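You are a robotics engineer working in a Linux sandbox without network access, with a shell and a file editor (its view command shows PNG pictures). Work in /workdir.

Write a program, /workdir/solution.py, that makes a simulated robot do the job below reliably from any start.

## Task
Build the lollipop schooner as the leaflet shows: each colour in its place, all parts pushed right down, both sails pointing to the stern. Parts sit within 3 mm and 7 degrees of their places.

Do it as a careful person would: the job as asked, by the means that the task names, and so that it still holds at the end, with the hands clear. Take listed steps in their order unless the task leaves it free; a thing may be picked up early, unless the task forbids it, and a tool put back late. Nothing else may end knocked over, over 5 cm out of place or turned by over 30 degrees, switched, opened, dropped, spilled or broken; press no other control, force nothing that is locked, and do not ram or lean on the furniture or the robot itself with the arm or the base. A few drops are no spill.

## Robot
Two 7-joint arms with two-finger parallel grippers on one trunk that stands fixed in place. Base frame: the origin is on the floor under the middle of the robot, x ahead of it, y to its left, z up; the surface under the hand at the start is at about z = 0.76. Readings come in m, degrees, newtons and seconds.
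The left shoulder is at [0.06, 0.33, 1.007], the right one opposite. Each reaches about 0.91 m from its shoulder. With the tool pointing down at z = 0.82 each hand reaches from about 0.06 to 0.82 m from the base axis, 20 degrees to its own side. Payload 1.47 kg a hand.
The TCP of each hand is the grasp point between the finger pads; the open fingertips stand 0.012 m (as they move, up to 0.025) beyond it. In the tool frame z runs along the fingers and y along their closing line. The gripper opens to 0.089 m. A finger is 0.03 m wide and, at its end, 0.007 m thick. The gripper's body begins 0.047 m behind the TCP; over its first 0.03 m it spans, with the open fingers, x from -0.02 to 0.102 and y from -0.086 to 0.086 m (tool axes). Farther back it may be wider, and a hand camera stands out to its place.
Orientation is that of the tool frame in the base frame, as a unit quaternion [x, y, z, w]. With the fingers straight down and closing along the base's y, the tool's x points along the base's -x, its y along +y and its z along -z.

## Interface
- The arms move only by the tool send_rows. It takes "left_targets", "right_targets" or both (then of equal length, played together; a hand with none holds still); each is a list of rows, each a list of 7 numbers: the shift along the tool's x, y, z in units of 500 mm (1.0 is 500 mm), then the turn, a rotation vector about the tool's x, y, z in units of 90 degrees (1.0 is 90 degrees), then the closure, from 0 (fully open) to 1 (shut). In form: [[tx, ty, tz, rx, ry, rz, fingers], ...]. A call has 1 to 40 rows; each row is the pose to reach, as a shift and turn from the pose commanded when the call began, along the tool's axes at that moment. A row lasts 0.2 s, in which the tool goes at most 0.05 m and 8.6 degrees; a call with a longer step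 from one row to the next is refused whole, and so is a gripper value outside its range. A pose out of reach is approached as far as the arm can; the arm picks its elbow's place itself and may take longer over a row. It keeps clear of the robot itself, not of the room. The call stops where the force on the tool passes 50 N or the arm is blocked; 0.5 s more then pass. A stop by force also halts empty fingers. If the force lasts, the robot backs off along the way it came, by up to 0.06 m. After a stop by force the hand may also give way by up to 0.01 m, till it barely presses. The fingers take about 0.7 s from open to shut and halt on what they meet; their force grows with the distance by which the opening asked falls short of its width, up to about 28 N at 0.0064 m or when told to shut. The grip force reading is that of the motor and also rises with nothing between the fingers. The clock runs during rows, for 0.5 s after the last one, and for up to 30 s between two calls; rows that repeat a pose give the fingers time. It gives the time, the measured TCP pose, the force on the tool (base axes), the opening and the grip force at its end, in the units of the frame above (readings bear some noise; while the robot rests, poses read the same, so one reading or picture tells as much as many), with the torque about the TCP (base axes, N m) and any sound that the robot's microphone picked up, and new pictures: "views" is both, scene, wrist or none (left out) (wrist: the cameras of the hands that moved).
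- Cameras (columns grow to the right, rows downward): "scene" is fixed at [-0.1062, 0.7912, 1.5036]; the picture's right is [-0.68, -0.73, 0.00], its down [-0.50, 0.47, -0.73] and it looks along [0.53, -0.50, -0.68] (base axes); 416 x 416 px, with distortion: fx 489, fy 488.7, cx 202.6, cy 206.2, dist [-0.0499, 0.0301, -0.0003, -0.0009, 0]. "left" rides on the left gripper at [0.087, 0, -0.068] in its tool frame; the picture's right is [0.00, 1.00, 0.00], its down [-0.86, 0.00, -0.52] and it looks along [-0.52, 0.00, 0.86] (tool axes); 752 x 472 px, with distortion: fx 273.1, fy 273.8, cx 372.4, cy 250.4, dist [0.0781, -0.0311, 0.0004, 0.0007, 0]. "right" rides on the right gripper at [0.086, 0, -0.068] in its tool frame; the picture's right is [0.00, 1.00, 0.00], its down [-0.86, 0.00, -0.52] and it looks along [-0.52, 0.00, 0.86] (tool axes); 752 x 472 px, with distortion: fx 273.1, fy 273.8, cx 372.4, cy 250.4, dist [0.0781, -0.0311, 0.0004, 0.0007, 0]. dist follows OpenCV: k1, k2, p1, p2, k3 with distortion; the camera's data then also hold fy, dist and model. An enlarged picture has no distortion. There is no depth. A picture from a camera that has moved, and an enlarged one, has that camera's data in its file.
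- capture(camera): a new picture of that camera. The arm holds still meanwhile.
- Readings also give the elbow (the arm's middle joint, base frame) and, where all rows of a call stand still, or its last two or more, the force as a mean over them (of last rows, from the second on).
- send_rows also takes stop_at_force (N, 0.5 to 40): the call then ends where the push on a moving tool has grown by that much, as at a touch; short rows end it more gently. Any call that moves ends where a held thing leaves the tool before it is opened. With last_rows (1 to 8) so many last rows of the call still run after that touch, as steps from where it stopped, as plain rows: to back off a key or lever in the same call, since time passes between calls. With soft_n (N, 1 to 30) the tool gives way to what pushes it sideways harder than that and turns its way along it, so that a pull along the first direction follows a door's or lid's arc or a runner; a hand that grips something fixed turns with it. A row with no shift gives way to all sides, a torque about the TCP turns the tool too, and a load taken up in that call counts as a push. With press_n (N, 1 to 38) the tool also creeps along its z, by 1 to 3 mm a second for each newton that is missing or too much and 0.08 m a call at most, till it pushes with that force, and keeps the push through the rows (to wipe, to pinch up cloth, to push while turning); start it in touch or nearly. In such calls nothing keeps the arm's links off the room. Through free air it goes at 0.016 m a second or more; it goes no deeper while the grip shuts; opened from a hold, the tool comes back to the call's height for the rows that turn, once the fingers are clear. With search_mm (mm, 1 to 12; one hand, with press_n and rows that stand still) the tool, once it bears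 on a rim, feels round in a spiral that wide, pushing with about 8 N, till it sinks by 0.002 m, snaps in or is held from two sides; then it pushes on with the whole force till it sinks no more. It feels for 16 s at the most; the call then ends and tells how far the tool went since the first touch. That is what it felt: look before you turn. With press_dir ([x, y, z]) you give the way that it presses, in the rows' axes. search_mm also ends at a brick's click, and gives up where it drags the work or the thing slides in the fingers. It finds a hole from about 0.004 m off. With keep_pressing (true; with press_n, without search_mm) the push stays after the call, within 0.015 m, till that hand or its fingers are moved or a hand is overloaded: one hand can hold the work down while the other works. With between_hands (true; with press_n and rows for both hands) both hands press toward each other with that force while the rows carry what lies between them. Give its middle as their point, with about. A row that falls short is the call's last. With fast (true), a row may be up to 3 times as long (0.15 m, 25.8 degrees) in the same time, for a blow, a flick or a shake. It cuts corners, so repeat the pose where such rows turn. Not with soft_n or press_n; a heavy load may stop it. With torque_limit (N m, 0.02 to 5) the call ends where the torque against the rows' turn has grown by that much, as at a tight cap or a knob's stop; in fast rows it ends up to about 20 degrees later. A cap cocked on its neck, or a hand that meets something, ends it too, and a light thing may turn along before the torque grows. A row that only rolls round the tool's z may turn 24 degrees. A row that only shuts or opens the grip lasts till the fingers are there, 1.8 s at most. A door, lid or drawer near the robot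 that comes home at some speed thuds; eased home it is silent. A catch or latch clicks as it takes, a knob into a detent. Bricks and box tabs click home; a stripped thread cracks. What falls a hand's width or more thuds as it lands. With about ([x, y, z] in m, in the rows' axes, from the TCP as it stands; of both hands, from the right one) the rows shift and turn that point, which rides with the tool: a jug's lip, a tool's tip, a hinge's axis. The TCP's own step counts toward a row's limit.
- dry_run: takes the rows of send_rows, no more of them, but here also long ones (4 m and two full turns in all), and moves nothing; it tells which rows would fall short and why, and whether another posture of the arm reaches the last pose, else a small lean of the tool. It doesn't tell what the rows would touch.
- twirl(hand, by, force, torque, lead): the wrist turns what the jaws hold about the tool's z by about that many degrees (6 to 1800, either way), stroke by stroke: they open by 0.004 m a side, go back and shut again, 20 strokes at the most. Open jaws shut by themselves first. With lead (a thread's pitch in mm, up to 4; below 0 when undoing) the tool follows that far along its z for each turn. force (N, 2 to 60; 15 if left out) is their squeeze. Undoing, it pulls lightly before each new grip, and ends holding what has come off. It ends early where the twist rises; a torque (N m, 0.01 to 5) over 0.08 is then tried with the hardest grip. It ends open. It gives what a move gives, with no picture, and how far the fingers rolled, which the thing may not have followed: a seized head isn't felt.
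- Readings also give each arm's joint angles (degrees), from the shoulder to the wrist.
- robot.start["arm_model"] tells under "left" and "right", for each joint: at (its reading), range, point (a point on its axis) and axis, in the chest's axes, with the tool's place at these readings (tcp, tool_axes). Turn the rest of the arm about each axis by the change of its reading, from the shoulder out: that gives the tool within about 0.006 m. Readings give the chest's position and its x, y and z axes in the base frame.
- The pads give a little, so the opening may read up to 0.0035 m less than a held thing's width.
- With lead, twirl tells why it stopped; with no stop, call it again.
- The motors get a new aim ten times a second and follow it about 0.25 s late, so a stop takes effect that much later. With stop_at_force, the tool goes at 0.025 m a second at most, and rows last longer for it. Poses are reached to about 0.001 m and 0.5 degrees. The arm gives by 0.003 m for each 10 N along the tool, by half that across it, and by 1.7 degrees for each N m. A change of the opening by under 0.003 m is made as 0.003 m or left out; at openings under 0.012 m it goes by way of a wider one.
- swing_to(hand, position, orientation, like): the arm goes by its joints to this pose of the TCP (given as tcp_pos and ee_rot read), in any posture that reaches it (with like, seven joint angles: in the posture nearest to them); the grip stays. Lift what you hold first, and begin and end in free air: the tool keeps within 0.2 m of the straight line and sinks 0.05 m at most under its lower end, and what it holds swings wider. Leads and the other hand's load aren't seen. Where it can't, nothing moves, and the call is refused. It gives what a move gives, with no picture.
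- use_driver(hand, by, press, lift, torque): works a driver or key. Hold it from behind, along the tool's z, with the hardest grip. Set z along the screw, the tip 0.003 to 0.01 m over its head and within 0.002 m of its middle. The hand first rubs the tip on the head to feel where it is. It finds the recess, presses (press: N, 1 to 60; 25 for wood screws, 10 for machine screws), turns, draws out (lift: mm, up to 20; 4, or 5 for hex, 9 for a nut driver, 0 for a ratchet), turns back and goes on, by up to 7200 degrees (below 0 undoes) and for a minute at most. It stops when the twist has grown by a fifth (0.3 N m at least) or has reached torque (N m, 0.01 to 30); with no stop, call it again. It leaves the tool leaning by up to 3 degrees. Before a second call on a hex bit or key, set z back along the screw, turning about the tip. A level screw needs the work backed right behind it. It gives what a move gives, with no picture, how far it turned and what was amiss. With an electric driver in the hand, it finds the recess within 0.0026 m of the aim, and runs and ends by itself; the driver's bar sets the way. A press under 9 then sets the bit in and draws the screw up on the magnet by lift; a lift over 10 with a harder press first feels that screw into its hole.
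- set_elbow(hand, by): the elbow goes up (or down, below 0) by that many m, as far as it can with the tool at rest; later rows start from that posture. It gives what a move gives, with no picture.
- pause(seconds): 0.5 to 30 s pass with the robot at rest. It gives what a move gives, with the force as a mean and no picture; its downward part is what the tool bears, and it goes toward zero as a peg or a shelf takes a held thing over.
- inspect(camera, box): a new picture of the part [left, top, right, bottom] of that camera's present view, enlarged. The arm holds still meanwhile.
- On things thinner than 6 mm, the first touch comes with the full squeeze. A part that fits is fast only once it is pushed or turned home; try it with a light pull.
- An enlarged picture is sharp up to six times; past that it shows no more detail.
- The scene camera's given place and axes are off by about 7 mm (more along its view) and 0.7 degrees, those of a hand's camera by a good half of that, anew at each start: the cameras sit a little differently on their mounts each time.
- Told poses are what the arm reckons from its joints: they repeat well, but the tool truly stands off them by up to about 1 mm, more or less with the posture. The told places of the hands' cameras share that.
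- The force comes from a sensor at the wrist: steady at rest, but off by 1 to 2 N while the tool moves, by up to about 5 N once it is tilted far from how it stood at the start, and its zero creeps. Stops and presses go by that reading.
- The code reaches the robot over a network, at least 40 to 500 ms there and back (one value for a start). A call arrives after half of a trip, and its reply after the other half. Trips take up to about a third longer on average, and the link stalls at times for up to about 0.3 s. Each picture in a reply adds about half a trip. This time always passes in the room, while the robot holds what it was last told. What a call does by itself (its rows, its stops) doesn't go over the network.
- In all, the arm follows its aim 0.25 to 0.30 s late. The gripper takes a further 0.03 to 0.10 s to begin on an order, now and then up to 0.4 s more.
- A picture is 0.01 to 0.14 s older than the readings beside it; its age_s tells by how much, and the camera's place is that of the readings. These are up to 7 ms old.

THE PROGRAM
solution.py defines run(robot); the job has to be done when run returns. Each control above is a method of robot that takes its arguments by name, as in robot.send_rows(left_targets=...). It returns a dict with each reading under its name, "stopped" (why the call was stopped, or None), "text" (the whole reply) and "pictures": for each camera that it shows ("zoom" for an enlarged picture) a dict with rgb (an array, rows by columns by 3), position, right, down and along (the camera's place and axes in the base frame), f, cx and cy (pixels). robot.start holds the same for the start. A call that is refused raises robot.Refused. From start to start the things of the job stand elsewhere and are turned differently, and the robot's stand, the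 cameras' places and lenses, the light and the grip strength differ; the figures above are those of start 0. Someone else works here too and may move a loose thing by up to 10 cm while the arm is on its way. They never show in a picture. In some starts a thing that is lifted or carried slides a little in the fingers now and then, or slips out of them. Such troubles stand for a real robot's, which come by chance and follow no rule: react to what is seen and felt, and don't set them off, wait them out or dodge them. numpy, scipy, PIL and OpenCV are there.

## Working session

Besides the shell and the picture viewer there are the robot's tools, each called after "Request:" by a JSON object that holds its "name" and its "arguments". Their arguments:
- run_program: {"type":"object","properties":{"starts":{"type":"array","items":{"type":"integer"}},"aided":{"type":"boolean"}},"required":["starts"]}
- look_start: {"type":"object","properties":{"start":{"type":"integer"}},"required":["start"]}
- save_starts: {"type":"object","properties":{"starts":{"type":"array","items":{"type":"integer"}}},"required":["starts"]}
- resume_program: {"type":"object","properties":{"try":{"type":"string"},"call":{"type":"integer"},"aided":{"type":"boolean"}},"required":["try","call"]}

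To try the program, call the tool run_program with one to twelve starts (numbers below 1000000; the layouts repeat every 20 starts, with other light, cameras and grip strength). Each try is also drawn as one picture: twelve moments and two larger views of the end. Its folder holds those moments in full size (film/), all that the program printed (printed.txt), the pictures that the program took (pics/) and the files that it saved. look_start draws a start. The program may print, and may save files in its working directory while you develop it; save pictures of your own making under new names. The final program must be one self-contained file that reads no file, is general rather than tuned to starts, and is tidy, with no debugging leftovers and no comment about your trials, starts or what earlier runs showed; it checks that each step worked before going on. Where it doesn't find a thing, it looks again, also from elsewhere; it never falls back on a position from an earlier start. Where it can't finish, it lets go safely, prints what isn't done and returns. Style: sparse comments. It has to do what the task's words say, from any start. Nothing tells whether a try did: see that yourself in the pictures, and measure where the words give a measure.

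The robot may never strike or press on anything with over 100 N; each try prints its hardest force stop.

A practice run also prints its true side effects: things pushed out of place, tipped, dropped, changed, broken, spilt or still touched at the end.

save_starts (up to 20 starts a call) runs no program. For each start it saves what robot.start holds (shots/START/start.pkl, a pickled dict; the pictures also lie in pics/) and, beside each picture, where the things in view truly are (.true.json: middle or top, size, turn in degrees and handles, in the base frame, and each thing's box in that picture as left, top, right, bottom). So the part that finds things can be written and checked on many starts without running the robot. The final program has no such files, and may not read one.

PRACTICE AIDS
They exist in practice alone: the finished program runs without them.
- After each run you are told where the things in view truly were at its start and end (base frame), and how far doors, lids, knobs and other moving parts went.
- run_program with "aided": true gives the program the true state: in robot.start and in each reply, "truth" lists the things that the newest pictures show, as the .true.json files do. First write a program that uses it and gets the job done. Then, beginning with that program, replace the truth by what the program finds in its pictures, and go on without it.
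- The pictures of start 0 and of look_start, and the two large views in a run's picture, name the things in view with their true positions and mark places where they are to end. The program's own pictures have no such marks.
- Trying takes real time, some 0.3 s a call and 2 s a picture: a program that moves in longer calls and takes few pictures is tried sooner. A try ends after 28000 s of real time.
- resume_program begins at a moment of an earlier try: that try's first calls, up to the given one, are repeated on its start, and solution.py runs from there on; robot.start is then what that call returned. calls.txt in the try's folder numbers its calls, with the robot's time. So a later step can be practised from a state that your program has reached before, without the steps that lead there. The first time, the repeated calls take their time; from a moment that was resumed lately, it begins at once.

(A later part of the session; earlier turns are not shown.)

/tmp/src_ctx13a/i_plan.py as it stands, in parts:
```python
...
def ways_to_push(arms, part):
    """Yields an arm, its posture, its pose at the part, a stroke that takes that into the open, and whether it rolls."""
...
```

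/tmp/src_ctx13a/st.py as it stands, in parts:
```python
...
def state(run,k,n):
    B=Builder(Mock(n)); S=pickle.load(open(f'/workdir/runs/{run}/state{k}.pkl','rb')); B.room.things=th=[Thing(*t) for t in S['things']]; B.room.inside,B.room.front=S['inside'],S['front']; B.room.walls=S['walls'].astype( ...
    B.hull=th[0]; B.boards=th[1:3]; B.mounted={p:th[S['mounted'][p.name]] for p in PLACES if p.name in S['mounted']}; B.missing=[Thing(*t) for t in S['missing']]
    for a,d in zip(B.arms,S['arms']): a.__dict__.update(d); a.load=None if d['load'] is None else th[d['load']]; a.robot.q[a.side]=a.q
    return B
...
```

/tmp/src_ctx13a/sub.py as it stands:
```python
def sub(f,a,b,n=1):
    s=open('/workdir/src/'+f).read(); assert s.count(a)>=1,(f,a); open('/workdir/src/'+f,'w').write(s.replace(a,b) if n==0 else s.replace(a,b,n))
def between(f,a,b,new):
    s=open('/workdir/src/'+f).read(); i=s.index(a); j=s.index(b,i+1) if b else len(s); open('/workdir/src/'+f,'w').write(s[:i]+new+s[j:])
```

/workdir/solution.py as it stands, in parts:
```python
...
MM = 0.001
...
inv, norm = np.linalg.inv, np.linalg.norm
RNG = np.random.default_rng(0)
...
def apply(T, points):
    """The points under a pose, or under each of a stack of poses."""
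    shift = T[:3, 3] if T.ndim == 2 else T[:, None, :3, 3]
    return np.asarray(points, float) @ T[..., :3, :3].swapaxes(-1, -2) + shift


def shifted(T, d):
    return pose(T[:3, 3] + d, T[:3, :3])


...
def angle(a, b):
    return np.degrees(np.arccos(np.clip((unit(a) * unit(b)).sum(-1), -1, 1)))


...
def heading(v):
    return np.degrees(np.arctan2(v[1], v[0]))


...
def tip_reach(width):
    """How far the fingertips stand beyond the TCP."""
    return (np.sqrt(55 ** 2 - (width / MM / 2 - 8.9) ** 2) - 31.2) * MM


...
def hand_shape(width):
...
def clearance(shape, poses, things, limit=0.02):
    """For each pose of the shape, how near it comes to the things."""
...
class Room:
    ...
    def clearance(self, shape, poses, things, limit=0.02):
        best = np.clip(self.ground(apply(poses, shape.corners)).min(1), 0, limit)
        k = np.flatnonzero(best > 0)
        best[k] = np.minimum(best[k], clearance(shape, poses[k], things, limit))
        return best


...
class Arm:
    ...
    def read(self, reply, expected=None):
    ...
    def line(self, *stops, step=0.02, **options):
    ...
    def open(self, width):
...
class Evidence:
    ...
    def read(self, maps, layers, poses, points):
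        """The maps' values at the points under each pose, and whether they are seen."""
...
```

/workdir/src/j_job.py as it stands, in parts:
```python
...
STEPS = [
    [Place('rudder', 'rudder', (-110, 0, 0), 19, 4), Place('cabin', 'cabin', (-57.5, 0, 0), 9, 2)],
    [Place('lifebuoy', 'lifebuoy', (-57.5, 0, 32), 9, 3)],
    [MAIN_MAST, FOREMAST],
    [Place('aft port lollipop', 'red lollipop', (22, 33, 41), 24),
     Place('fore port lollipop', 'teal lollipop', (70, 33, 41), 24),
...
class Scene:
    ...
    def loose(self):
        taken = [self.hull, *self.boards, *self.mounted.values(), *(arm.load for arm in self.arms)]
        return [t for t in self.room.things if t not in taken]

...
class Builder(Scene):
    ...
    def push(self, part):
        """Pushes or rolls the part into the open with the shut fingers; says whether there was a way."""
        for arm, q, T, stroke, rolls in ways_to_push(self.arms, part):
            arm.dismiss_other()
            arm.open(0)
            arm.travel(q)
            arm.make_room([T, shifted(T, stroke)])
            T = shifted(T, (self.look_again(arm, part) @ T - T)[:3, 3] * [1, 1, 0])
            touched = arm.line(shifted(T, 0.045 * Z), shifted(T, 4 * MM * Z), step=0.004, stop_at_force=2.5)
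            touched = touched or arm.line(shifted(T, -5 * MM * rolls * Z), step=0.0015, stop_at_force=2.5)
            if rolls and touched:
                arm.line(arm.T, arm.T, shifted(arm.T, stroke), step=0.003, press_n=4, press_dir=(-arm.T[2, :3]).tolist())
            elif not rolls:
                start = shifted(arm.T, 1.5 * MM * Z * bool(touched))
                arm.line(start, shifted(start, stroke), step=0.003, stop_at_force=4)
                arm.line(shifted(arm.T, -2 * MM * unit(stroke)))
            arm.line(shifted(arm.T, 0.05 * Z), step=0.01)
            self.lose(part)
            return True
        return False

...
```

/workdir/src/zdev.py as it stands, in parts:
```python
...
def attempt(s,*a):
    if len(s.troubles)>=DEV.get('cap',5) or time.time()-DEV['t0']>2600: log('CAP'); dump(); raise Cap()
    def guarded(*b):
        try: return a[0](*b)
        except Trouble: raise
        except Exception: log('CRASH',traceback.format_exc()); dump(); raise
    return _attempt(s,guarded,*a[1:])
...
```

View /workdir/runs/056_start226/film.png

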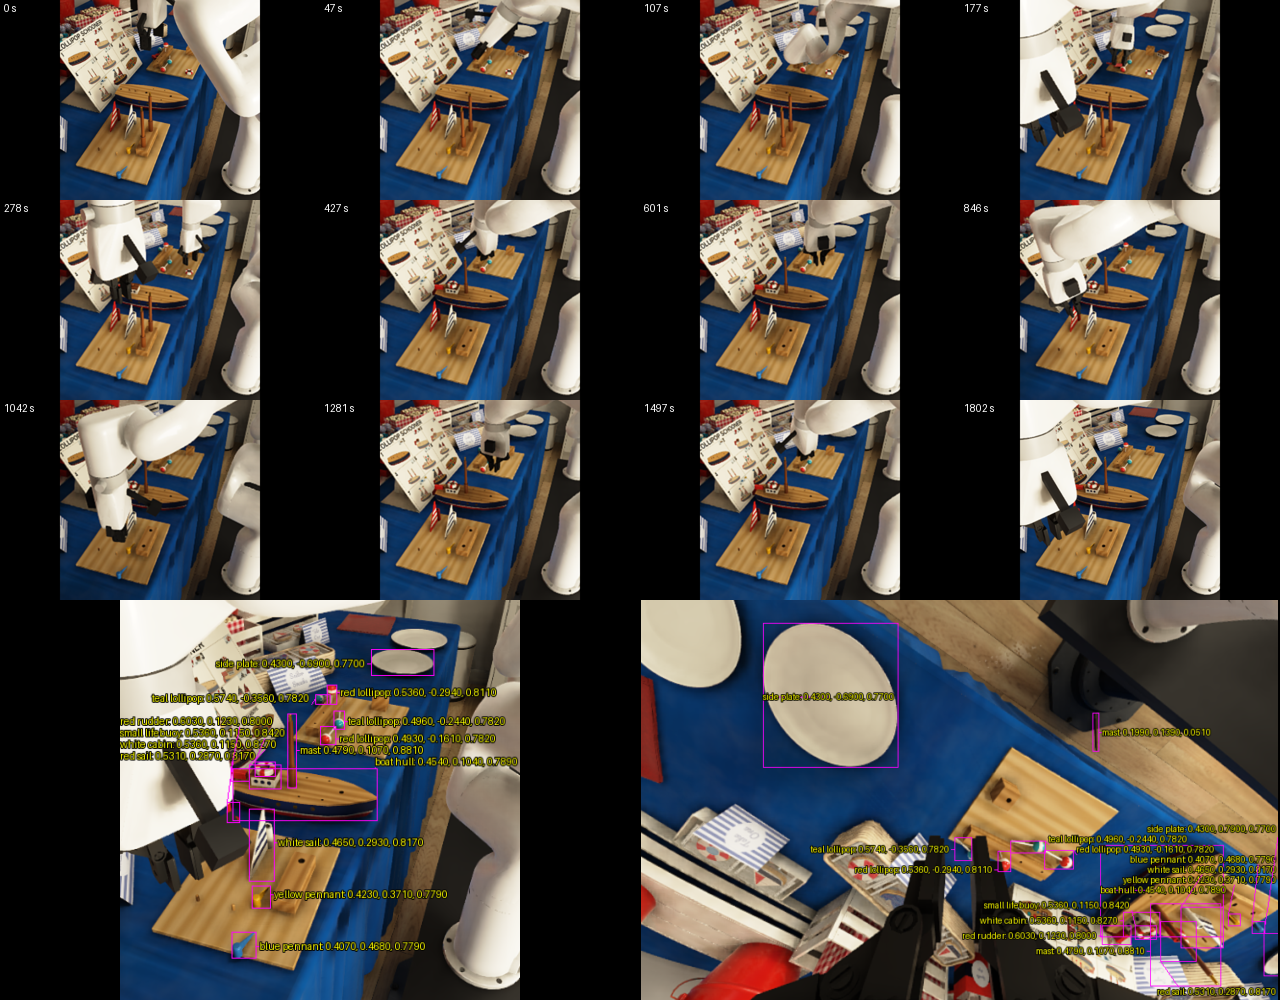

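```bash
cd /workdir; sed -n 192,204p runs/056_start226/calls.txt | tr '\n' ';'; seq() { awk '{k=$4; if(k=="swing_to")c="w"; else if(k=="send_rows")c="r"; else if(k=="inspect")c="I"; else c="C"; if($1%50==1)printf "\n%d ",$1; printf "%s",c}' runs/$1/calls.txt | head -$2; echo; }; seq 056_start222 20; ls runs/056_start222/pics | grep png | sort -n | tail -95 | tr '\n' ' ' | sed 's/_zoom.png//g; s/.png//g'; seq 056_start229 20;  ls runs/056_start229/pics | grep png | sort -n | sed -n 40,110p | tr '\n' ' ' | sed 's/_zoom.png//g; s/.png//g'
```

```text
192 360.9 s swing_to;193 363.4 s swing_to;194 364.4 s swing_to;195 364.5 s inspect;196 367.9 s send_rows;197 368.9 s send_rows;198 372.1 s send_rows;199 374.1 s swing_to;200 376.0 s send_rows;201 377.8 s send_rows;202 378.8 s send_rows;203 380.9 s swing_to;204 381.1 s capture;
1 rrrrwwCCwCwCwCwCwCwCwCwCwwwwIwIwrwwIrrrrwwwwwwIIrr
51 rrwwwIrwIrIIrrrrIIwwrwIrrrwwIwwwwIrIIrrrrIIwwwrrwI
101 rrrwwIwIrIIrrrIIwrwwIrrrwwIwwwwIrIIrrrIwIwwwwwwwIr
151 rrwwwIwwwwIrIIrrrIIwwwwrwwwwIrrrwwIwwIrIIwwwwIrrrI
201 wwwIwrwIrrrwwwwIrwIrIIwwIrrrIIwwwwwrwwIrrrwwwwIrww
251 IrIIwIrIwIwIrrrIwIwwrwIrrrrwwCwCwCwwCrwIrrrwwwwIrw
301 IrIIwIrrrIIwwwwwrrwwwIrrrwwIrwwIrIIrrrIwIwwwwwwIrr
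351 rwwIwwIrIIrrrIwIwwrwwwIrrrwwwwIwwIrIIrrrIIwrwwwIrr
401 rrrrwCwCwCwwCrwwwwIrrrrrrwwCwCwCwwCrwwIrrrrrrwCwCw
451 CwwCrwwwwIrrrrrrwwCwCwCwwCrwwIrrrrrrwCwCwCwwCrwwIr
501 rrrrrwCwCwCwwCrwIrrrrrrwCwCwCwwwwCrwIrrrrrrwCwCwCw
551 wCrwwIrrrrrrwCwCwCwwwwCrwwIrrrrrrwCwCwCwwwwCrwwIrr
601 rrrrwCwCwCwwCrwwIrrrrrrwCwCwCwwCrwIrrrrrrwwCwCwCww
651 CrwwIrrrrrrwCwCwCwwCwIwwIrwIrrrrrwwwwwIIrrrrwwwwwI
701 rwwIrIIrrrIIwwwwCwwCwCwwCw
403 407 409 417 425 428 430 431 436 437 443 451_left 453_left 455_left 459_left 465 474_left 476_left 478_left 482_left 486 494_left 496_left 498_left 501_left 508 517_left 519_left 521_left 524_left 529 537_left 539_left 541_left 544_left 548 557_left 559_left 561_left 564_left 567 575_left 577_left 580_left 585_left 588 596_left 598_left 600_left 603_left 608 616_left 618_left 620_left 625_left 629 637_left 640_left 642_left 647_left 651 659_left 661_left 663_left 666_left 671 679_left 681_left 683_left 686_left 689 698_left 700_left 702_left 706_left 710 718_left 720_left 722_left 725_left 727 730 733 745 746 756 760 762 763 767 768 773_left 776_left 778_left 781_left 
1 rrrrwwwwwCCwCwCwCwwCwCwCwCwwCwIwIwrwwwIrrrrwwwwwwI
51 IrrrrwwwwIrwwIrIIrrrrrIIwwrwIrrrwIwIrIIrrrrIIwrrww
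101 IrrrwwIwIrIIrrrIIwrwwwIrrrwwwIwIrIIrrrIIwwwwwIrrrw
151 wwIwIrIIrrrIwwwIwwwrwwIrrrwwwwIwwIrIIwwIrrrIwwwIww
201 IrrrwwwwIwIrIIwwIrrrIwIwrwwwIrrrwwwwIrwIrIIwIrrrII
251 wwwwrwwIrrwwwwrwwCwwCwCwwCrwwIrrrwwCwwCwCwwwwCwwww
301 wIrrwwwwCwwCwCwwwwCrwIrrrwwwwwIrwwIrIIwIrrrIwwIwww
351 wwrrwwwwIrrrwwIrwIrIIrrrIwIwwwwIrrrwwwIwwwwIrIIrrr
401 IwIwwwrwwwwwIrrrwIwwIrIIrrrIIwwwIrrrwwwIwwwwIrIIrr
451 rIIrwwCwCwCwCww
156 158 160 161 166 167 174 181 184 186 187 191 196 204 212 216 218 219 222 226 231 234 243 245 247 248 252 256 258 265 273 276 279 280 282 286 287 296 306_right 310_right 312_right 315_right 319 326_right 329_right 331_right 336_right 343 350_right 353_right 356_right 361_right 364 374 378 380 381 383 387 390 403 409 412 415 416 420 422 427 435 440 442 
```

```bash
cd /workdir; cat > v/pick.py <<'E'
import sys,glob,cv2,numpy as np,os
d=sys.argv[1]; W,H=400,252; ims=[]
for k in sys.argv[2:]:
    f=glob.glob(f'runs/{d}/pics/{k}_*.png')[0]
    c=cv2.resize(cv2.imread(f),(W,H),interpolation=cv2.INTER_AREA); cv2.putText(c,k,(4,18),0,0.6,(0,255,0),2); ims.append(c)
while len(ims)%4: ims.append(np.zeros((H,W,3),np.uint8))
cv2.imwrite('v/a.jpg',np.vstack([np.hstack(ims[i:i+4]) for i in range(0,len(ims),4)]),[1,88])
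E
python3 v/pick.py 056_start229 296 319 343 364; cp v/a.jpg v/b.jpg; python3 v/pick.py 056_start222 443 465 486 508 529 548 567 588 608 629 651 671 689 710 727 733; grep -n "def ways_to_push" -A60 src/i_plan.py
```

```text
346:def ways_to_push(arms, part):
347-    """Yields an arm, its posture, its pose at the part, a stroke that takes that into the open, and whether it rolls."""
348-    room, others = arms[0].room, [t for t in arms[0].room.things if t is not part]
349-    shifts = np.array([d * MM * level(a) for d in (6, 9, 12, 17, 24, 34, 48, 68, 96) for a in range(0, 360, 15)])
350-    here = np.tile(part.T, (len(shifts), 1, 1))
351-    slides = [moved(here, 5 * MM * unit(shifts) * (1 - share) + share * shifts + 3 * MM * Z) for share in np.linspace(0, 1, 7)]
352-    clear = np.all([room.clearance(part.shape, poses, others, MM) > 0 for poses in slides], 0)
353-    clear &= shifts[:, 0] > min(room.front + 0.015 - part.middle[0], -0.1 * MM)
354-    shifts, here = shifts[clear], here[clear]
355-    merit = free_space(room, part, moved(here, shifts)) + 0.7 * access(room, part, shifts) - 3 * norm(shifts, axis=1)
356-    merit += RNG.normal(0, 0.03, len(shifts))
357-    options = [(m, shift, False) for m, shift in zip(merit, shifts) if norm(shift) > 0.01]
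358-    for m, shift in zip(merit, shifts) if 'lollipop' in part.kind else []:
359-        if norm(shift) < 0.025 and (along := abs(unit(shift) @ part.T[:3, 2])) < 0.6:
360-            options.append((m + 0.4 - 0.3 * along, shift, True))
361-    for _, shift, rolls in sorted(options, key=lambda o: -o[0]):
362-        tools, costs, stroke = (tools_on_top if rolls else tools_behind)(part, shift)
363-        gaps = np.full(len(tools), 4 * MM)
364-        lifts = [end + height * Z for end in (0, stroke) for height in (0.025, 0.05)]
365-        for d in (*np.linspace(0, stroke, 4 + int(norm(stroke) / 0.025)), *lifts):
366-            k = gaps > 1.2 * MM
367-            gaps[k] = np.minimum(gaps[k], room.clearance(hand_shape(0), moved(tools[k], d), others, 4 * MM))
368-        k = gaps > 1.2 * MM
369-        for T in tools[k][np.argsort((costs - gaps / (3 * MM))[k])][:20]:
370-            things, through = others + [arm.foot for arm in arms], [T, shifted(T, stroke)]
371-            ways = [(*arm.posture(shifted(T, 0.05 * Z), things + [arm.other.realm], through, arm.q), arm) for arm in arms]
372-            q, _, arm = min(ways, key=lambda o: o[1])
373-            if q is not None:
374-                yield arm, q, T, stroke, rolls
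```

View /workdir/v/a.jpg

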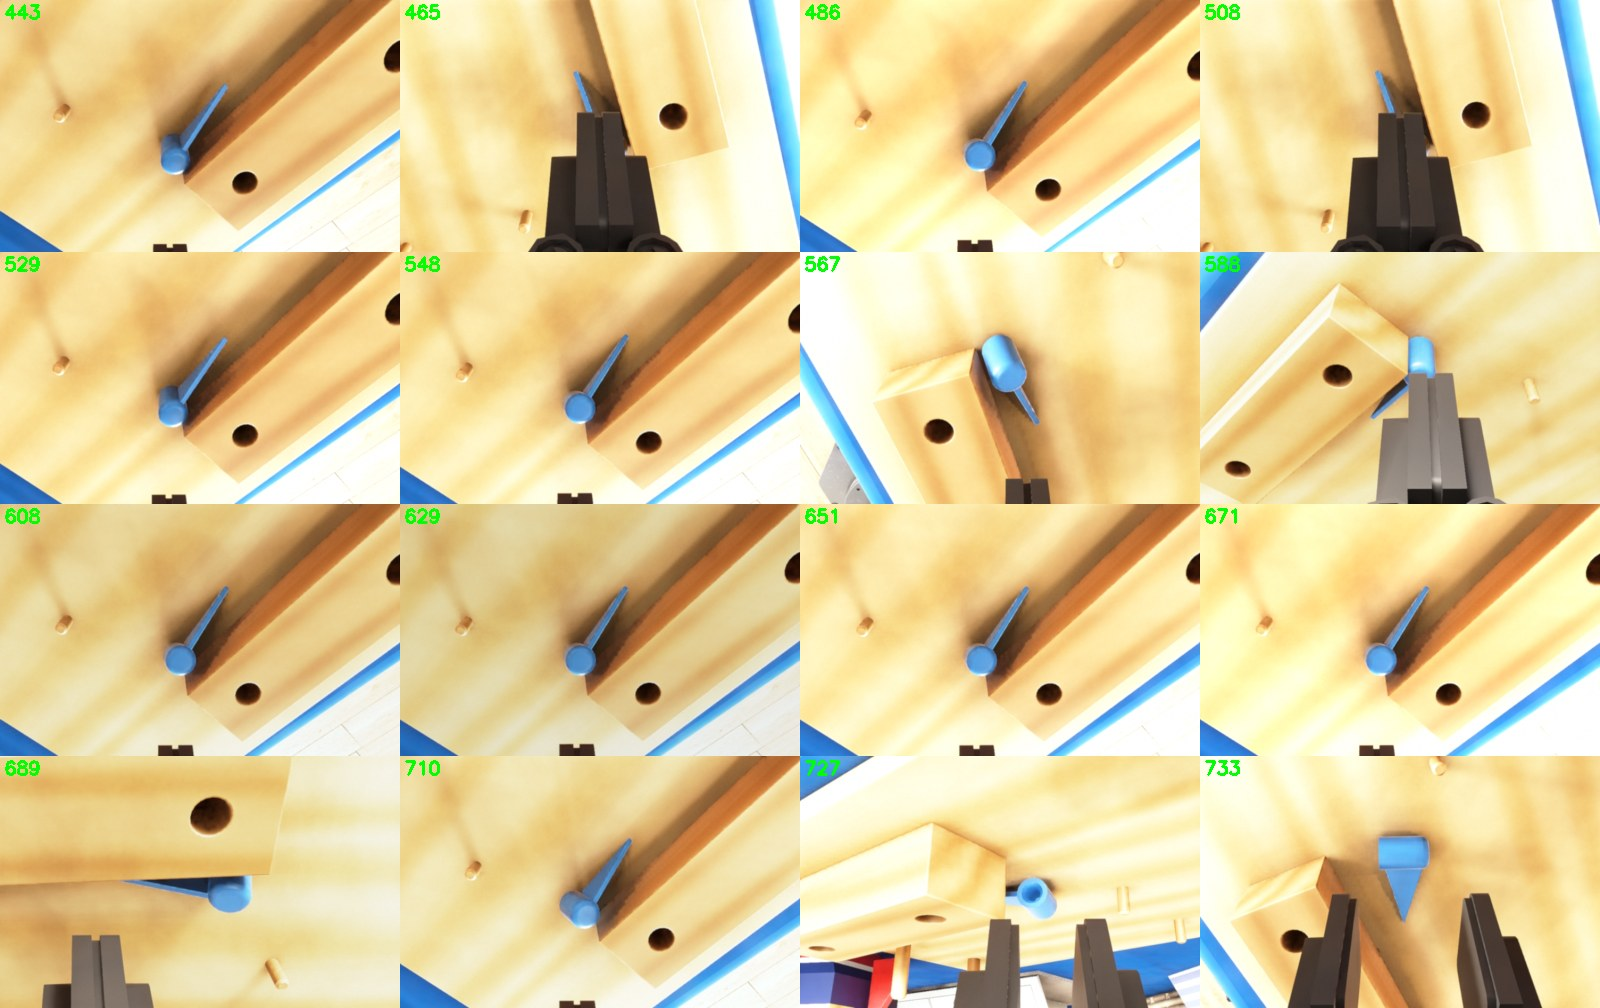

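View /workdir/v/b.jpg

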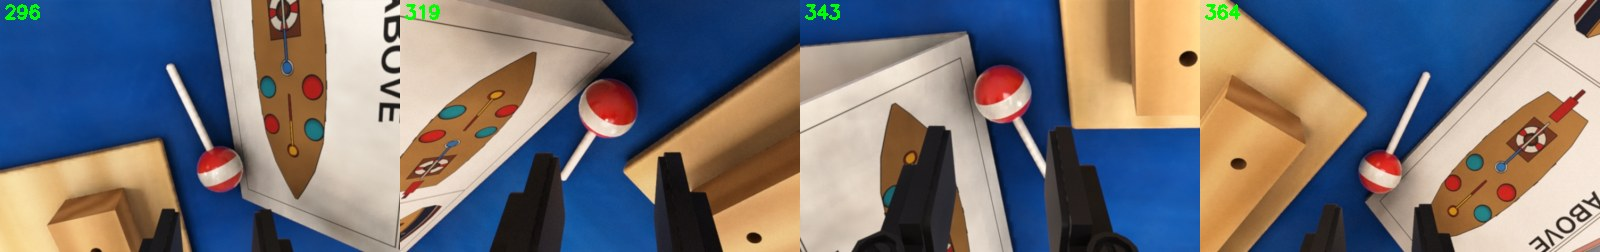

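```bash
cd /workdir; grep -n "mishaps" src/*.py | grep -v zdev | cut -c1-190; sed -n 92,104p src/i_plan.py; sed -n 285,346p src/i_plan.py; sed -n 398,412p runs/056_start222/calls.txt | tr '\n' ';'; sed -n 440,448p runs/056_start222/calls.txt | tr '\n' ';'; sed -n 550,563p runs/056_start222/calls.txt | tr '\n' ';'; for k in 443 486 548 608 629 651 671 710; do cut -c1-140 runs/056_start222/pics/${k}_zoom.json; echo; done; grep -n "rigging board" -A8 src/c_shapes.py | head -40
```

```text
src/e_room.py:19:        self.things, self.mishaps = [], []
src/i_plan.py:93:        for D in (inv(mishap) @ poses for mishap in self.room.mishaps):
src/j_job.py:342:            self.room.mishaps.append(T)
src/j_job.py:350:            self.room.mishaps.append(choice.poses[0])
src/j_job.py:408:                self.room.mishaps.append(T)
src/j_job.py:432:        self.room.mishaps.append(misses[0])
src/st.py:3:    B=Builder(Mock(n)); S=pickle.load(open(f'/workdir/runs/{run}/state{k}.pkl','rb')); B.room.things=th=[Thing(*t) for t in S['things']]; B.room.inside,B.room.front=S['inside'],S
        cost = np.where(tilt < 100, (tilt / 65) ** 2, np.inf)
        for D in (inv(mishap) @ poses for mishap in self.room.mishaps):
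            cost += 2.5 * np.exp(-(norm(D[..., :3, 3], axis=2) / 0.02) ** 2 - 4 * (4 - np.trace(D, 0, 2, 3)))
        relief = Relief(self.room, self.things, T[:3, 3], 0.26)
        for width in np.unique(pinches.widths):
            k = np.isfinite(cost) & (pinches.widths == width)[:, None]
            tips = np.vstack([fingertips(width), fingertips(width + self.gape)])
            short = np.maximum(0, 0.9 * margin - relief.height_over(apply(poses[k], tips)).min(1))
            cost[k] += np.where(short > (slack or 1.5 * MM), np.inf, 60 * short)
            poses[k] = moved(poses[k], short[:, None] * Z)
        k = np.isfinite(cost)
        keys = np.round(poses[k][:, :3, :3] * 20 + 0.123).reshape(-1, 9) @ 41.0 ** np.arange(9)
        self.rough, self.attitude = cost, np.full(cost.shape, -1)
        slid = np.array([moved(poses, MM * (distance * level(a) + 3 * Z)) for a in range(0, 360, 45)])[free]
        on_table = apply(slid, [part.shape.middle])[:, 0, 0] > room.front
        free[free] = (room.clearance(part.shape, slid, others, MM) > 0) & on_table
        total = total + free.mean(0) / 4
    return total


def access(room, part, shifts):
    """For each shift of the lying part, how freely a hand could then get at it (0 to 1)."""
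    pinches, others = pinches_of(part.kind), [t for t in room.things if t is not part]
    i, j = (RNG.integers(count, size=3000) for count in (len(pinches.tools), len(symmetries(part.kind))))
    tools, widths = part.T @ symmetries(part.kind)[j] @ pinches.tools[i], pinches.widths[i]
    floor, count = apply(part.T, part.shape.corners)[:, 2].min(), np.zeros(len(shifts))
    ways = [(T, w) for T, w in zip(tools, widths) if angle(T[:3, 2], -Z) < 40 and apply(T, fingertips(w))[:, 2].min() > floor]
    for T, width in ways[:24]:
        poses = moved(np.tile(T, (len(shifts), 1, 1)), shifts + 2 * MM * Z)
        count += room.clearance(hand_shape(round(width + GAPE, 4)), poses, others, 3 * MM) > 2 * MM
    return 1 - np.exp(-count / 4)


def resting_places(room, part, downs):
    """Poses in which the part touches a free, flat spot with one of its directions `downs` down, the best first."""
    model, centre = Model(part.kind), np.array([room.front + 0.2, part.middle[1] / 2 + 0.05, 0])
    poses = np.array([pose(centre + RNG.uniform(-1, 1, 3) * [0.15, 0.45, 0]) @ turn(Z, RNG.uniform(0, 360))
                      @ aligning(down, -Z) @ pose(-model.centre) for down in RNG.choice(downs, 1500)])
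    relief, points = Relief(room, room.things, centre, 0.6), apply(poses, model.rim)
    poses = moved(poses, -relief.height_over(points).min(1)[:, None] * Z)
    ground = -relief.height_over(round_about(points, 0.008).reshape(len(poses), -1, 3) * [1, 1, 0])
    flat = (np.ptp(ground, axis=1) < MM) & (ground[:, 0] < room.table + 0.012) & (points[..., 0].min(1) > room.front + 0.04)
    poses = poses[flat & (room.depth(points).max(1) < -0.04)][:120]
    merit = free_space(room, part, poses)
    cost = norm(poses[:, :2, 3] - part.middle[:2], axis=1) - 4 * merit - 0.5 * poses[:, 2, 2]
    cost += 12 * np.maximum(room.depth(poses[:, :3, 3]), -0.13)
    return poses[merit > 0.7][np.argsort(cost[merit > 0.7])]


def tools_behind(part, shift):
    """Poses of the shut fingers just behind the part, their costs and the stroke that pushes it by `shift`."""
    hand, centre, heights = hand_shape(0), apply(part.T, Model(part.kind).centre), apply(part.T, part.shape.corners)[:, 2]
    way, rises, tools, costs = unit(shift), np.arange(1, min(np.ptp(heights) / MM - 2, 24), 1.5), [], []
    for rise, aside, lean, yaw in itertools.product(rises, (0, 6, -6), (0, 20), range(0, 360, 90)):
        tip = frame(np.r_[centre[:2], heights.min() + (rise + lean / 8) * MM], -Z, way) @ turn(X, lean)
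        tools.append(tip @ pose([aside * MM, 0, -tip_reach(0)]) @ turn(Z, yaw))
        costs.append(rise / 12 + abs(aside) / 10 + lean / 60 + (yaw % 180) / 200)
    k = clearance(hand, np.array(tools), [part], MM) <= 0
    tools, back = np.array(tools)[k], np.zeros((k.sum(), 1))
    for step in (part.shape.radius + 0.03) / 2 ** np.arange(1, 8):
        back += step * (clearance(hand, moved(tools, -(back + step) * way), [part], 3 * MM) < 2 * MM)[:, None]
    return moved(tools, -(back + step) * way), np.array(costs)[k], shift + 3 * MM * way


def tools_on_top(part, shift):
    """The same for fingers that rest on a lollipop's ball and roll it."""
    upright, tools, costs = frame(part.T[:3, 3], -Z, np.cross(-Z, shift)), [], []
    on_ball = pose([0.013 - norm(shift), 0, -BALL / 2 - tip_reach(0)])
    for lean, tilt, yaw in itertools.product((0, -10, -20), (0, 12, -12), (0, 180)):
        tools.append(upright @ turn(Y, lean) @ turn(X, tilt) @ on_ball @ turn(Z, yaw))
        costs.append(abs(lean) / 30 + abs(tilt) / 20)
    return np.array(tools), np.array(costs), 2 * shift


def ways_to_push(arms, part):
398 703.2 s inspect;399 706.7 s send_rows;400 708.3 s send_rows;401 710.2 s send_rows;402 711.1 s send_rows;403 713.1 s send_rows;404 714.1 s send_rows;405 716.9 s swing_to;406 717.0 s capture;407 718.8 s swing_to;408 718.8 s capture;409 720.8 s swing_to;410 720.9 s capture;411 724.0 s swing_to;412 726.9 s swing_to;440 783.9 s send_rows;441 785.3 s send_rows;442 786.6 s send_rows;443 787.6 s send_rows;444 789.6 s send_rows;445 790.6 s send_rows;446 793.4 s swing_to;447 793.5 s capture;448 795.3 s swing_to;550 983.0 s swing_to;551 985.9 s swing_to;552 986.0 s capture;553 991.0 s send_rows;554 993.9 s swing_to;555 996.8 s swing_to;556 996.9 s inspect;557 1000.4 s send_rows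;558 1001.7 s send_rows;559 1003.1 s send_rows;560 1004.0 s send_rows;561 1006.0 s send_rows;562 1007.0 s send_rows;563 1009.8 s swing_to;{"position": [0.4911, 0.5622, 0.9261], "right": [-0.7061, -0.7081, 0.0064], "down": [-0.6044, 0.6073, 0.5156], "along": [-0.3689, 0.3603, -0

{"position": [0.4957, 0.5548, 0.9261], "right": [-0.7073, -0.7069, 0.0039], "down": [-0.604, 0.6072, 0.5164], "along": [-0.3674, 0.3628, -0.

{"position": [0.4974, 0.5518, 0.9264], "right": [-0.7059, -0.7083, 0.0005], "down": [-0.6065, 0.6047, 0.5162], "along": [-0.366, 0.3642, -0.

{"position": [0.4991, 0.5486, 0.9266], "right": [-0.7059, -0.7083, 0.0026], "down": [-0.6046, 0.6045, 0.5187], "along": [-0.3689, 0.3646, -0

{"position": [0.4998, 0.5452, 0.9262], "right": [-0.71, -0.7041, 0.0047], "down": [-0.6014, 0.6099, 0.5161], "along": [-0.3662, 0.3636, -0.8

{"position": [0.5014, 0.5431, 0.9264], "right": [-0.7089, -0.7053, 0.0027], "down": [-0.603, 0.608, 0.5166], "along": [-0.3661, 0.3646, -0.8

{"position": [0.5031, 0.541, 0.9268], "right": [-0.7047, -0.7095, 0.0026], "down": [-0.6056, 0.6036, 0.5186], "along": [-0.3695, 0.3639, -0.

{"position": [0.5049, 0.5444, 0.9296], "right": [-0.7066, -0.7076, -0.0003], "down": [-0.6063, 0.6053, 0.5157], "along": [-0.3647, 0.3646, -

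253:    'hull': hull_shape(), 'lollipop board': lollipop_board(), 'rigging board': rigging_board(),
254-    'rudder': rudder_shape(), 'cabin': cabin_shape(), 'lifebuoy': buoy_shape(), 'mast': mast_shape(),
255-    'red lollipop': lollipop_shape(RED), 'teal lollipop': lollipop_shape(TEAL),
256-    'white sail': sail_shape(92, WHITE, NAVY), 'red sail': sail_shape(72, RED, WHITE),
257-    'blue pennant': pennant_shape(BLUE), 'yellow pennant': pennant_shape(YELLOW)}
258-
259-SEATS = {
260-    'hull': [],
261-    'lollipop board': [('lollipop', (75, y, 68)) for y in (-90, -30, 30, 90)] + [('rudder', (-45, -95, 42))],
262:    'rigging board': [('mast', (-70, y, 27)) for y in (19, -56)] + [('sail', (x, -100, 0)) for x in (10, 75)]}
263-
264-
265-class Thing:
266-    """A shape at a pose. Gaps to it have to be `berth` times as wide as to other things."""
267-
268-    def __init__(self, kind, T, shape=None, berth=1):
269-        self.kind, self.T, self.shape, self.berth = kind, T, shape or SHAPES[kind], berth
270-        self.support = self.lines = 0
```

```bash
cd /workdir; for d in runs/04*_start* runs/05[02]_start*; do n=$(grep -c "> push" $d/log.txt 2>/dev/null); [ "${n:-0}" -gt 0 ] && echo -n "$(basename $d):$n "; done; echo; bash lg.sh 052_start162 | grep -A4 "> push" | cut -c1-140 | head -50; ls runs/052_start162/*.pkl | tr '\n' ' ' | sed 's/runs.052_start162.//g'; cat src/st.py | cut -c1-250; grep -n "def rigging_board" -A12 src/c_shapes.py;  grep -n "def tip_reach" -B3 -A25 src/c_shapes.py src/e_room.py | cut -d- -f3- | cut -c1-150
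```

```text
040_start101:3 040_start103:5 040_start115:1 041_start103:1 042_start101:1 045_start120:9 045_start122:2 045_start130:1 047_start123:5 047_start135:1 047_start136:1 048_start140:1 048_start141:1 048_start143:4 049_start140:1 050_start155:1 050_start160:1 052_start162:3 052_start163:4 052_start164:1 052_start176:1 
 254 446 > push teal lollipop
 255 452 < park True 
 261 462 fit40 look_again teal lollipop sup 0.79/260 moved[-0.7 0.7 -0.3] 0.3deg err[-1.5 1.5 0.3] tilt 91/90
 263 468 STOP send_rows force row 5
 264 472 STOP send_rows None {'press_n': 4, 'press_dir': [0.1772989925375373, 0.0019921235116577224, 0.9841550176110917]}
--
 382 674 > push blue pennant
 383 682 < park True 
 388 689 fit59 look_again blue pennant sup 0.46/90 moved[1.6 0. 0.8] 1.5deg err[-0.3 -0.3 0.6] tilt 1/0
 388 689 TROUBLE the blue pennant is not where it was
 388 689 > locate blue pennant
--
 400 707 > push blue pennant
 400 707 < park True 
 404 720 fit62 look_again blue pennant sup 0.77/180 moved[-0. -0.2 -0.1] 1.2deg err[-1.5 -0.5 0.8] tilt 1/0
 407 727 STOP send_rows force row 6
 409 731 < push True 
state114.pkl state139.pkl state162.pkl state190.pkl state217.pkl state254.pkl state304.pkl state334.pkl state355.pkl state382.pkl state388.pkl state444.pkl state68.pkl state91.pkl exec(open('/workdir/src/plan0.py').read().split("if __name__=='__main__':\n  for n")[0])
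def state(run,k,n):
    B=Builder(Mock(n)); S=pickle.load(open(f'/workdir/runs/{run}/state{k}.pkl','rb')); B.room.things=th=[Thing(*t) for t in S['things']]; B.room.inside,B.room.front=S['inside'],S['front']; B.room.walls=S['walls'].astype(float) if 'walls' in S else np
    B.hull=th[0]; B.boards=th[1:3]; B.mounted={p:th[S['mounted'][p.name]] for p in PLACES if p.name in S['mounted']}; B.missing=[Thing(*t) for t in S['missing']]
    for a,d in zip(B.arms,S['arms']): a.__dict__.update(d); a.load=None if d['load'] is None else th[d['load']]; a.robot.q[a.side]=a.q
    return B
np.set_printoptions(precision=1,suppress=True,linewidth=200)
from PIL import Image
def views_at(run,B,t0,t1):
    d=f'/workdir/runs/{run}'; ts=[float(l.split()[1]) for l in open(d+'/calls.txt') if 'inspect' in l or 'capture' in l]
    fs=sorted((f for f in glob.glob(d+'/pics/*.png') if '/000_' not in f),key=lambda f:int(f.split('/')[-1].split('_')[0])); out=[]
    for t,f in zip(ts,fs):
        if t0<=t<=t1:
            p=json.load(open(f[:-3]+'json')); p['rgb']=np.array(Image.open(f).convert('RGB')); out.append((t,f,p))
    return out
def view(B,p,side):
    a=B.arms[side]; T=camera_pose(p)@inv(a.told_mount); return View(p,T@a.mount,[Thing('hand',T,hand_shape(0.014))],a)
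218:def rigging_board():
219-    pieces = [Piece(box((-88, -52), (-75, 39), (0, 27)), WOOD)] + [hole(4.9, -70, y, 27) for y in (19, -56)]
220-    pieces += [Piece(rod(5, 0, 36, x, -100, 12), WOOD, True) for x in (10, 75)]
221-    return board_shape(pieces + [Piece(rod(2.5, 0, 15, x, 60, 12), WOOD, True) for x in (10, 75)])
222-
223-
224-def tip_reach(width):
225-    """How far the fingertips stand beyond the TCP."""
226-    return (np.sqrt(55 ** 2 - (width / MM / 2 - 8.9) ** 2) - 31.2) * MM
227-
228-
229-@functools.lru_cache(256)
230-def hand_shape(width):
    return board_shape(pieces + [Piece(rod(2.5, 0, 15, x, 60, 12), WOOD, True) for x in (10, 75)])


src/c_shapes.py:224:def tip_reach(width):
    """How far the fingertips stand beyond the TCP."""
    return (np.sqrt(55 ** 2 - (width / MM / 2 - 8.9) ** 2) - 31.2) * MM


@functools.lru_cache(256)
def hand_shape(width):
    w, tip = width / MM / 2, tip_reach(width) / MM
    rough = [box((-23, 23), (-49, 49), (-46,)) + box((-39, 39), (-53, 53), (-150,)),
             lathe([(44, -150), (54, -180), (50, -250)], sides=8),
             box((-57, -30), (-19, 19), (-122, -77)), box((70, 112), (-17, 17), (-100, -60)),
             box((30, 40), (-10, 10), (-135, -105)) + box((80, 95), (-10, 10), (-98, -80))]
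    pieces = [Piece(points, ANY, True) for points in rough]
    for s in (-1, 1):
        pieces += [Piece(box((-15.5, 15.5), (s * (w + 2), s * (w + 7)), (tip - 41, tip)), DARK),
                   Piece(box((-15, 15), (s * w, s * (w + 2)), (tip - 39, tip - 0.7)), DARK),
                   Piece(box((-9, 9), (s * (w + 7), s * (w + 14)), (tip - 42, tip - 12)), DARK, True),
                   Piece(box((-16, 16), (s * (w + 2), s * (w + 19)), (tip - 40,))
                         + box((-16, 16), (s * (10 + w / 2), s * (w + 48)), (-50, -72)), DARK, True)]
    return Shape(pieces, 3)


@functools.cache
def ball_shape(radius):
    profile = [(radius / MM * np.cos(t), radius / MM * np.sin(t)) for t in np.radians([-80, -40, 0, 40, 80])]
    return Shape([Piece(lathe(profile, sides=8), ANY, True)], 40)
```

```bash
cd /workdir; cp solution.py /tmp/solution_055.py; cp -r src /tmp/src_ctx13b; python3 - <<'E'
exec(open('/workdir/src/sub.py').read())
sub('i_plan.py','''def ways_to_push(arms, part):
    """Yields an arm, its posture, its pose at the part, a stroke that takes that into the open, and whether it rolls."""
''','''def ways_to_push(arms, part, variety):
    """Yields an arm, its posture, its pose at the part, a stroke that takes that into the open, and whether it rolls."""
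''')
sub('i_plan.py',"merit += RNG.normal(0, 0.03, len(shifts))","merit += RNG.normal(0, 0.03 + 0.04 * variety, len(shifts))")
sub('i_plan.py',"""        k = gaps > 1.2 * MM
        for T in tools[k][np.argsort((costs - gaps / (3 * MM))[k])][:20]:
""","""        k, costs = gaps > 1.2 * MM, costs + RNG.normal(0, 0.4 * variety, len(costs))
        for T in tools[k][np.argsort((costs - gaps / (3 * MM))[k])][:20]:
""")
sub('j_job.py',"in ways_to_push(self.arms, part):","in ways_to_push(self.arms, part, min(self.tries['stalled', part.kind], 3)):")
sub('j_job.py',"""                arm.line(start, shifted(start, stroke), step=0.003, stop_at_force=4)
""","""                if arm.line(start, shifted(start, stroke), step=0.003, stop_at_force=4):
                    self.tries['stalled', part.kind] += 1
""")
E
cat > /tmp/pp.py <<'E'
exec(open('/workdir/src/st.py').read())
B=state('052_start162',382,2); part=[t for t in B.loose() if t.kind=='blue pennant'][0]; board=B.boards[1]
print('pennant on board',(inv(board.T)@part.T)[:3,3]*1e3,heading((inv(board.T)@part.T)[:,0]))
for v in (0,0,1,1,1,2,2,2,3,3,3):
    arm,q,T,stroke,rolls=next(ways_to_push(B.arms,part,v))
    tip=apply(inv(board.T)@T,Z*tip_reach(0))*1e3
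    print(v,arm.side,'tip',tip,'stroke',round(norm(stroke)*1e3),round(heading(stroke)),'lean',round(angle(T[:3,2],-Z)),'yaw',round(heading(T[:,0])),'gap',[round(clearance(hand_shape(0),shifted(T,s*stroke+3*MM*Z)[None],[board],0.02)[0]*1e3,1) for s in (0,.3,.6,1)])
E
./build.sh; export OMP_NUM_THREADS=1 OPENBLAS_NUM_THREADS=1; time python3 /tmp/pp.py
```

```text
pennant on board [-41.9  37.   -0.5] 99.47481103263661
0 left tip [-56.1  57.5  18.4] stroke 37 -45 lean 0 yaw 135 gap [np.float64(2.9), np.float64(2.8), np.float64(2.8), np.float64(5.6)]
0 left tip [-56.1  57.5  18.4] stroke 37 -45 lean 0 yaw 135 gap [np.float64(2.9), np.float64(2.8), np.float64(2.8), np.float64(5.6)]
1 left tip [-56.1  57.5  18.4] stroke 37 -45 lean 0 yaw -45 gap [np.float64(2.9), np.float64(2.8), np.float64(2.8), np.float64(5.6)]
1 left tip [-49.6  60.9  18.4] stroke 51 -60 lean 0 yaw 120 gap [np.float64(6.2), np.float64(5.6), np.float64(5.6), np.float64(12.1)]
1 left tip [-49.6  60.9  18.4] stroke 71 -60 lean 0 yaw -60 gap [np.float64(6.2), np.float64(5.6), np.float64(8.9), np.float64(20.0)]
2 left tip [-36.    5.6  18.4] stroke 51 90 lean 0 yaw 90 gap [np.float64(6.6), np.float64(6.8), np.float64(6.9), np.float64(10.2)]
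2 left tip [-56.1  57.5  18.4] stroke 37 -45 lean 0 yaw -45 gap [np.float64(2.9), np.float64(2.8), np.float64(2.8), np.float64(5.6)]
2 left tip [-42.    5.8  18.4] stroke 37 90 lean 0 yaw 90 gap [np.float64(2.7), np.float64(2.9), np.float64(3.2), np.float64(3.6)]
3 left tip [-56.1  57.5  20.9] stroke 37 -45 lean 20 yaw 135 gap [np.float64(2.8), np.float64(2.8), np.float64(2.8), np.float64(6.6)]
3 left tip [-56.1  57.5  16.9] stroke 71 -45 lean 0 yaw -45 gap [np.float64(2.9), np.float64(2.8), np.float64(9.5), np.float64(19.9)]
3 left tip [-56.1  57.5  18.4] stroke 37 -45 lean 0 yaw 135 gap [np.float64(2.9), np.float64(2.8), np.float64(2.8), np.float64(5.6)]
real	0m30.188s
user	0m24.178s
sys	0m1.226s
```

```bash
cd /workdir; cat > hook.py <<'E'
STEPS[:]=[STEPS[2],STEPS[4],STEPS[5][:1]]
B.attempt(B.survey,0)
for _ in range(22):
    if all(p in B.mounted for s in STEPS for p in s): break
    B.attempt(B.work)
print([p.name for p in B.mounted], B.tries['stalled','blue pennant'])
E
./build.sh src/zdev.py
```

```text
(no output)
```

Request:
{"name": "run_program", "arguments": {"starts": [222,182,202], "aided": true}}

```text
start 222: the program ran to its end; ended at 307 s after 172 calls; force stops 0; side effects: none; picture: runs/057_start222/film.png
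truly, at the start (base frame, m): boat hull middle [0.497, 0.251, 0.789], turned -102.0 degrees; mast middle [0.418, 0.584, 0.867], turned -89.0 degrees; red sail middle [0.565, 0.5, 0.817], turned -89.0 degrees; yellow pennant middle [0.442, 0.453, 0.779], turned 44.0 degrees; mast middle [0.42, 0.509, 0.867], turned -89.0 degrees; white sail middle [0.5, 0.508, 0.817], turned -89.0 degrees; blue pennant middle [0.449, 0.585, 0.779], turned 101.0 degrees; red lollipop middle [0.618, 0.041, 0.782], turned -174.0 degrees; teal lollipop middle [0.548, -0.026, 0.782], turned 7.0 degrees; teal lollipop middle [0.558, -0.181, 0.782], turned -143.0 degrees; red lollipop middle [0.621, -0.117, 0.79], turned 167.0 degrees; white cabin middle [0.379, 0.036, 0.783], turned 94.0 degrees; small lifebuoy middle [0.421, -0.083, 0.775], turned 166.0 degrees; red rudder middle [0.509, 0.058, 0.774], turned 4.0 degrees; lollipop board middle [0.512, -0.065, 0.785], turned -90.0 degrees; rigging board middle [0.489, 0.565, 0.782], turned -89.0 degrees
truly, at the end (base frame, m): boat hull middle [0.497, 0.251, 0.789], turned -102.0 degrees; mast middle [0.481, 0.176, 0.881], turned -144.0 degrees; red sail middle [0.488, 0.208, 0.904], turned -102.0 degrees; yellow pennant middle [0.442, 0.453, 0.779], turned 44.0 degrees; mast middle [0.503, 0.277, 0.881], turned -115.0 degrees; white sail middle [0.512, 0.319, 0.903], turned -102.0 degrees; blue pennant middle [0.507, 0.295, 0.97], turned -102.0 degrees; red lollipop middle [0.618, 0.041, 0.782], turned -174.0 degrees; teal lollipop middle [0.548, -0.026, 0.782], turned 7.0 degrees; teal lollipop middle [0.558, -0.181, 0.782], turned -143.0 degrees; red lollipop middle [0.621, -0.117, 0.79], turned 167.0 degrees; white cabin middle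 [0.379, 0.036, 0.783], turned 94.0 degrees; small lifebuoy middle [0.421, -0.083, 0.775], turned 166.0 degrees; red rudder middle [0.509, 0.058, 0.774], turned 4.0 degrees; schooner leaflet middle [0.77, 0.23, 0.893], turned -90.0 degrees; rigging board middle [0.489, 0.565, 0.782], turned -89.0 degrees
['main mast', 'foremast', 'mainsail', 'foresail', 'main pennant'] 0
calls 172 time 306 real 415 cpu 63

start 182: the program ran to its end; ended at 457 s after 232 calls; force stops 0; side effects: none; picture: runs/057_start182/film.png
truly, at the start (base frame, m): boat hull middle [0.497, 0.251, 0.789], turned -102.0 degrees; mast middle [0.418, 0.584, 0.867], turned -89.0 degrees; red sail middle [0.565, 0.5, 0.817], turned -89.0 degrees; yellow pennant middle [0.442, 0.453, 0.779], turned 44.0 degrees; mast middle [0.42, 0.509, 0.867], turned -89.0 degrees; white sail middle [0.5, 0.508, 0.817], turned -89.0 degrees; blue pennant middle [0.449, 0.585, 0.779], turned 101.0 degrees; red lollipop middle [0.618, 0.041, 0.782], turned -174.0 degrees; teal lollipop middle [0.548, -0.026, 0.782], turned 7.0 degrees; teal lollipop middle [0.558, -0.181, 0.782], turned -143.0 degrees; red lollipop middle [0.621, -0.117, 0.79], turned 167.0 degrees; white cabin middle [0.379, 0.036, 0.783], turned 94.0 degrees; small lifebuoy middle [0.421, -0.083, 0.775], turned 166.0 degrees; red rudder middle [0.509, 0.058, 0.774], turned 4.0 degrees; lollipop board middle [0.512, -0.065, 0.785], turned -90.0 degrees; rigging board middle [0.489, 0.565, 0.782], turned -89.0 degrees
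truly, at the end (base frame, m): boat hull middle [0.497, 0.251, 0.789], turned -102.0 degrees; mast middle [0.503, 0.277, 0.881], turned -123.0 degrees; red sail middle [0.489, 0.209, 0.904], turned -102.0 degrees; yellow pennant middle [0.443, 0.452, 0.779], turned 44.0 degrees; mast middle [0.481, 0.177, 0.881], turned 178.0 degrees; white sail middle [0.511, 0.318, 0.904], turned -102.0 degrees; blue pennant middle [0.506, 0.294, 0.97], turned -101.0 degrees; red lollipop middle [0.618, 0.041, 0.782], turned -174.0 degrees; teal lollipop middle [0.548, -0.026, 0.782], turned 7.0 degrees; teal lollipop middle [0.558, -0.181, 0.782], turned -143.0 degrees; red lollipop middle [0.621, -0.117, 0.79], turned 167.0 degrees; white cabin middle [0.379, 0.036, 0.783], turned 94.0 degrees; small lifebuoy middle [0.421, -0.083, 0.775], turned 166.0 degrees; red rudder middle [0.509, 0.058, 0.774], turned 4.0 degrees; schooner leaflet middle [0.77, 0.23, 0.893], turned -90.0 degrees; rigging board middle [0.489, 0.564, 0.782], turned -89.0 degrees
Trouble: the blue pennant did not come along.
['main mast', 'foremast', 'mainsail', 'foresail', 'main pennant'] 1
calls 232 time 456 real 534 cpu 74

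start 202: the program ran to its end; ended at 294 s after 165 calls; force stops 0; side effects: none; picture: runs/057_start202/film.png
truly, at the start (base frame, m): boat hull middle [0.497, 0.251, 0.789], turned -102.0 degrees; mast middle [0.418, 0.584, 0.867], turned -89.0 degrees; red sail middle [0.565, 0.5, 0.817], turned -89.0 degrees; yellow pennant middle [0.442, 0.453, 0.779], turned 44.0 degrees; mast middle [0.42, 0.509, 0.867], turned -89.0 degrees; white sail middle [0.5, 0.508, 0.817], turned -89.0 degrees; blue pennant middle [0.449, 0.585, 0.779], turned 101.0 degrees; red lollipop middle [0.618, 0.041, 0.782], turned -174.0 degrees; teal lollipop middle [0.548, -0.026, 0.782], turned 7.0 degrees; teal lollipop middle [0.558, -0.181, 0.782], turned -143.0 degrees; red lollipop middle [0.621, -0.117, 0.79], turned 167.0 degrees; white cabin middle [0.379, 0.036, 0.783], turned 94.0 degrees; small lifebuoy middle [0.421, -0.083, 0.775], turned 166.0 degrees; red rudder middle [0.509, 0.058, 0.774], turned 4.0 degrees; lollipop board middle [0.512, -0.065, 0.785], turned -90.0 degrees; rigging board middle [0.489, 0.565, 0.782], turned -89.0 degrees
truly, at the end (base frame, m): boat hull middle [0.497, 0.251, 0.789], turned -102.0 degrees; mast middle [0.481, 0.177, 0.881], turned -109.0 degrees; red sail middle [0.488, 0.209, 0.904], turned -102.0 degrees; yellow pennant middle [0.443, 0.452, 0.779], turned 44.0 degrees; mast middle [0.502, 0.276, 0.881], turned -120.0 degrees; white sail middle [0.511, 0.317, 0.904], turned -102.0 degrees; blue pennant middle [0.506, 0.292, 0.97], turned -102.0 degrees; red lollipop middle [0.618, 0.041, 0.782], turned -174.0 degrees; teal lollipop middle [0.548, -0.026, 0.782], turned 7.0 degrees; teal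 lollipop middle [0.558, -0.181, 0.782], turned -143.0 degrees; red lollipop middle [0.621, -0.117, 0.79], turned 167.0 degrees; white cabin middle [0.379, 0.036, 0.783], turned 94.0 degrees; small lifebuoy middle [0.421, -0.083, 0.775], turned 166.0 degrees; red rudder middle [0.509, 0.058, 0.774], turned 4.0 degrees; schooner leaflet middle [0.77, 0.23, 0.893], turned -90.0 degrees; lollipop board middle [0.512, -0.065, 0.785], turned -90.0 degrees
['main mast', 'foremast', 'mainsail', 'foresail', 'main pennant'] 1
calls 165 time 294 real 409 cpu 61
```

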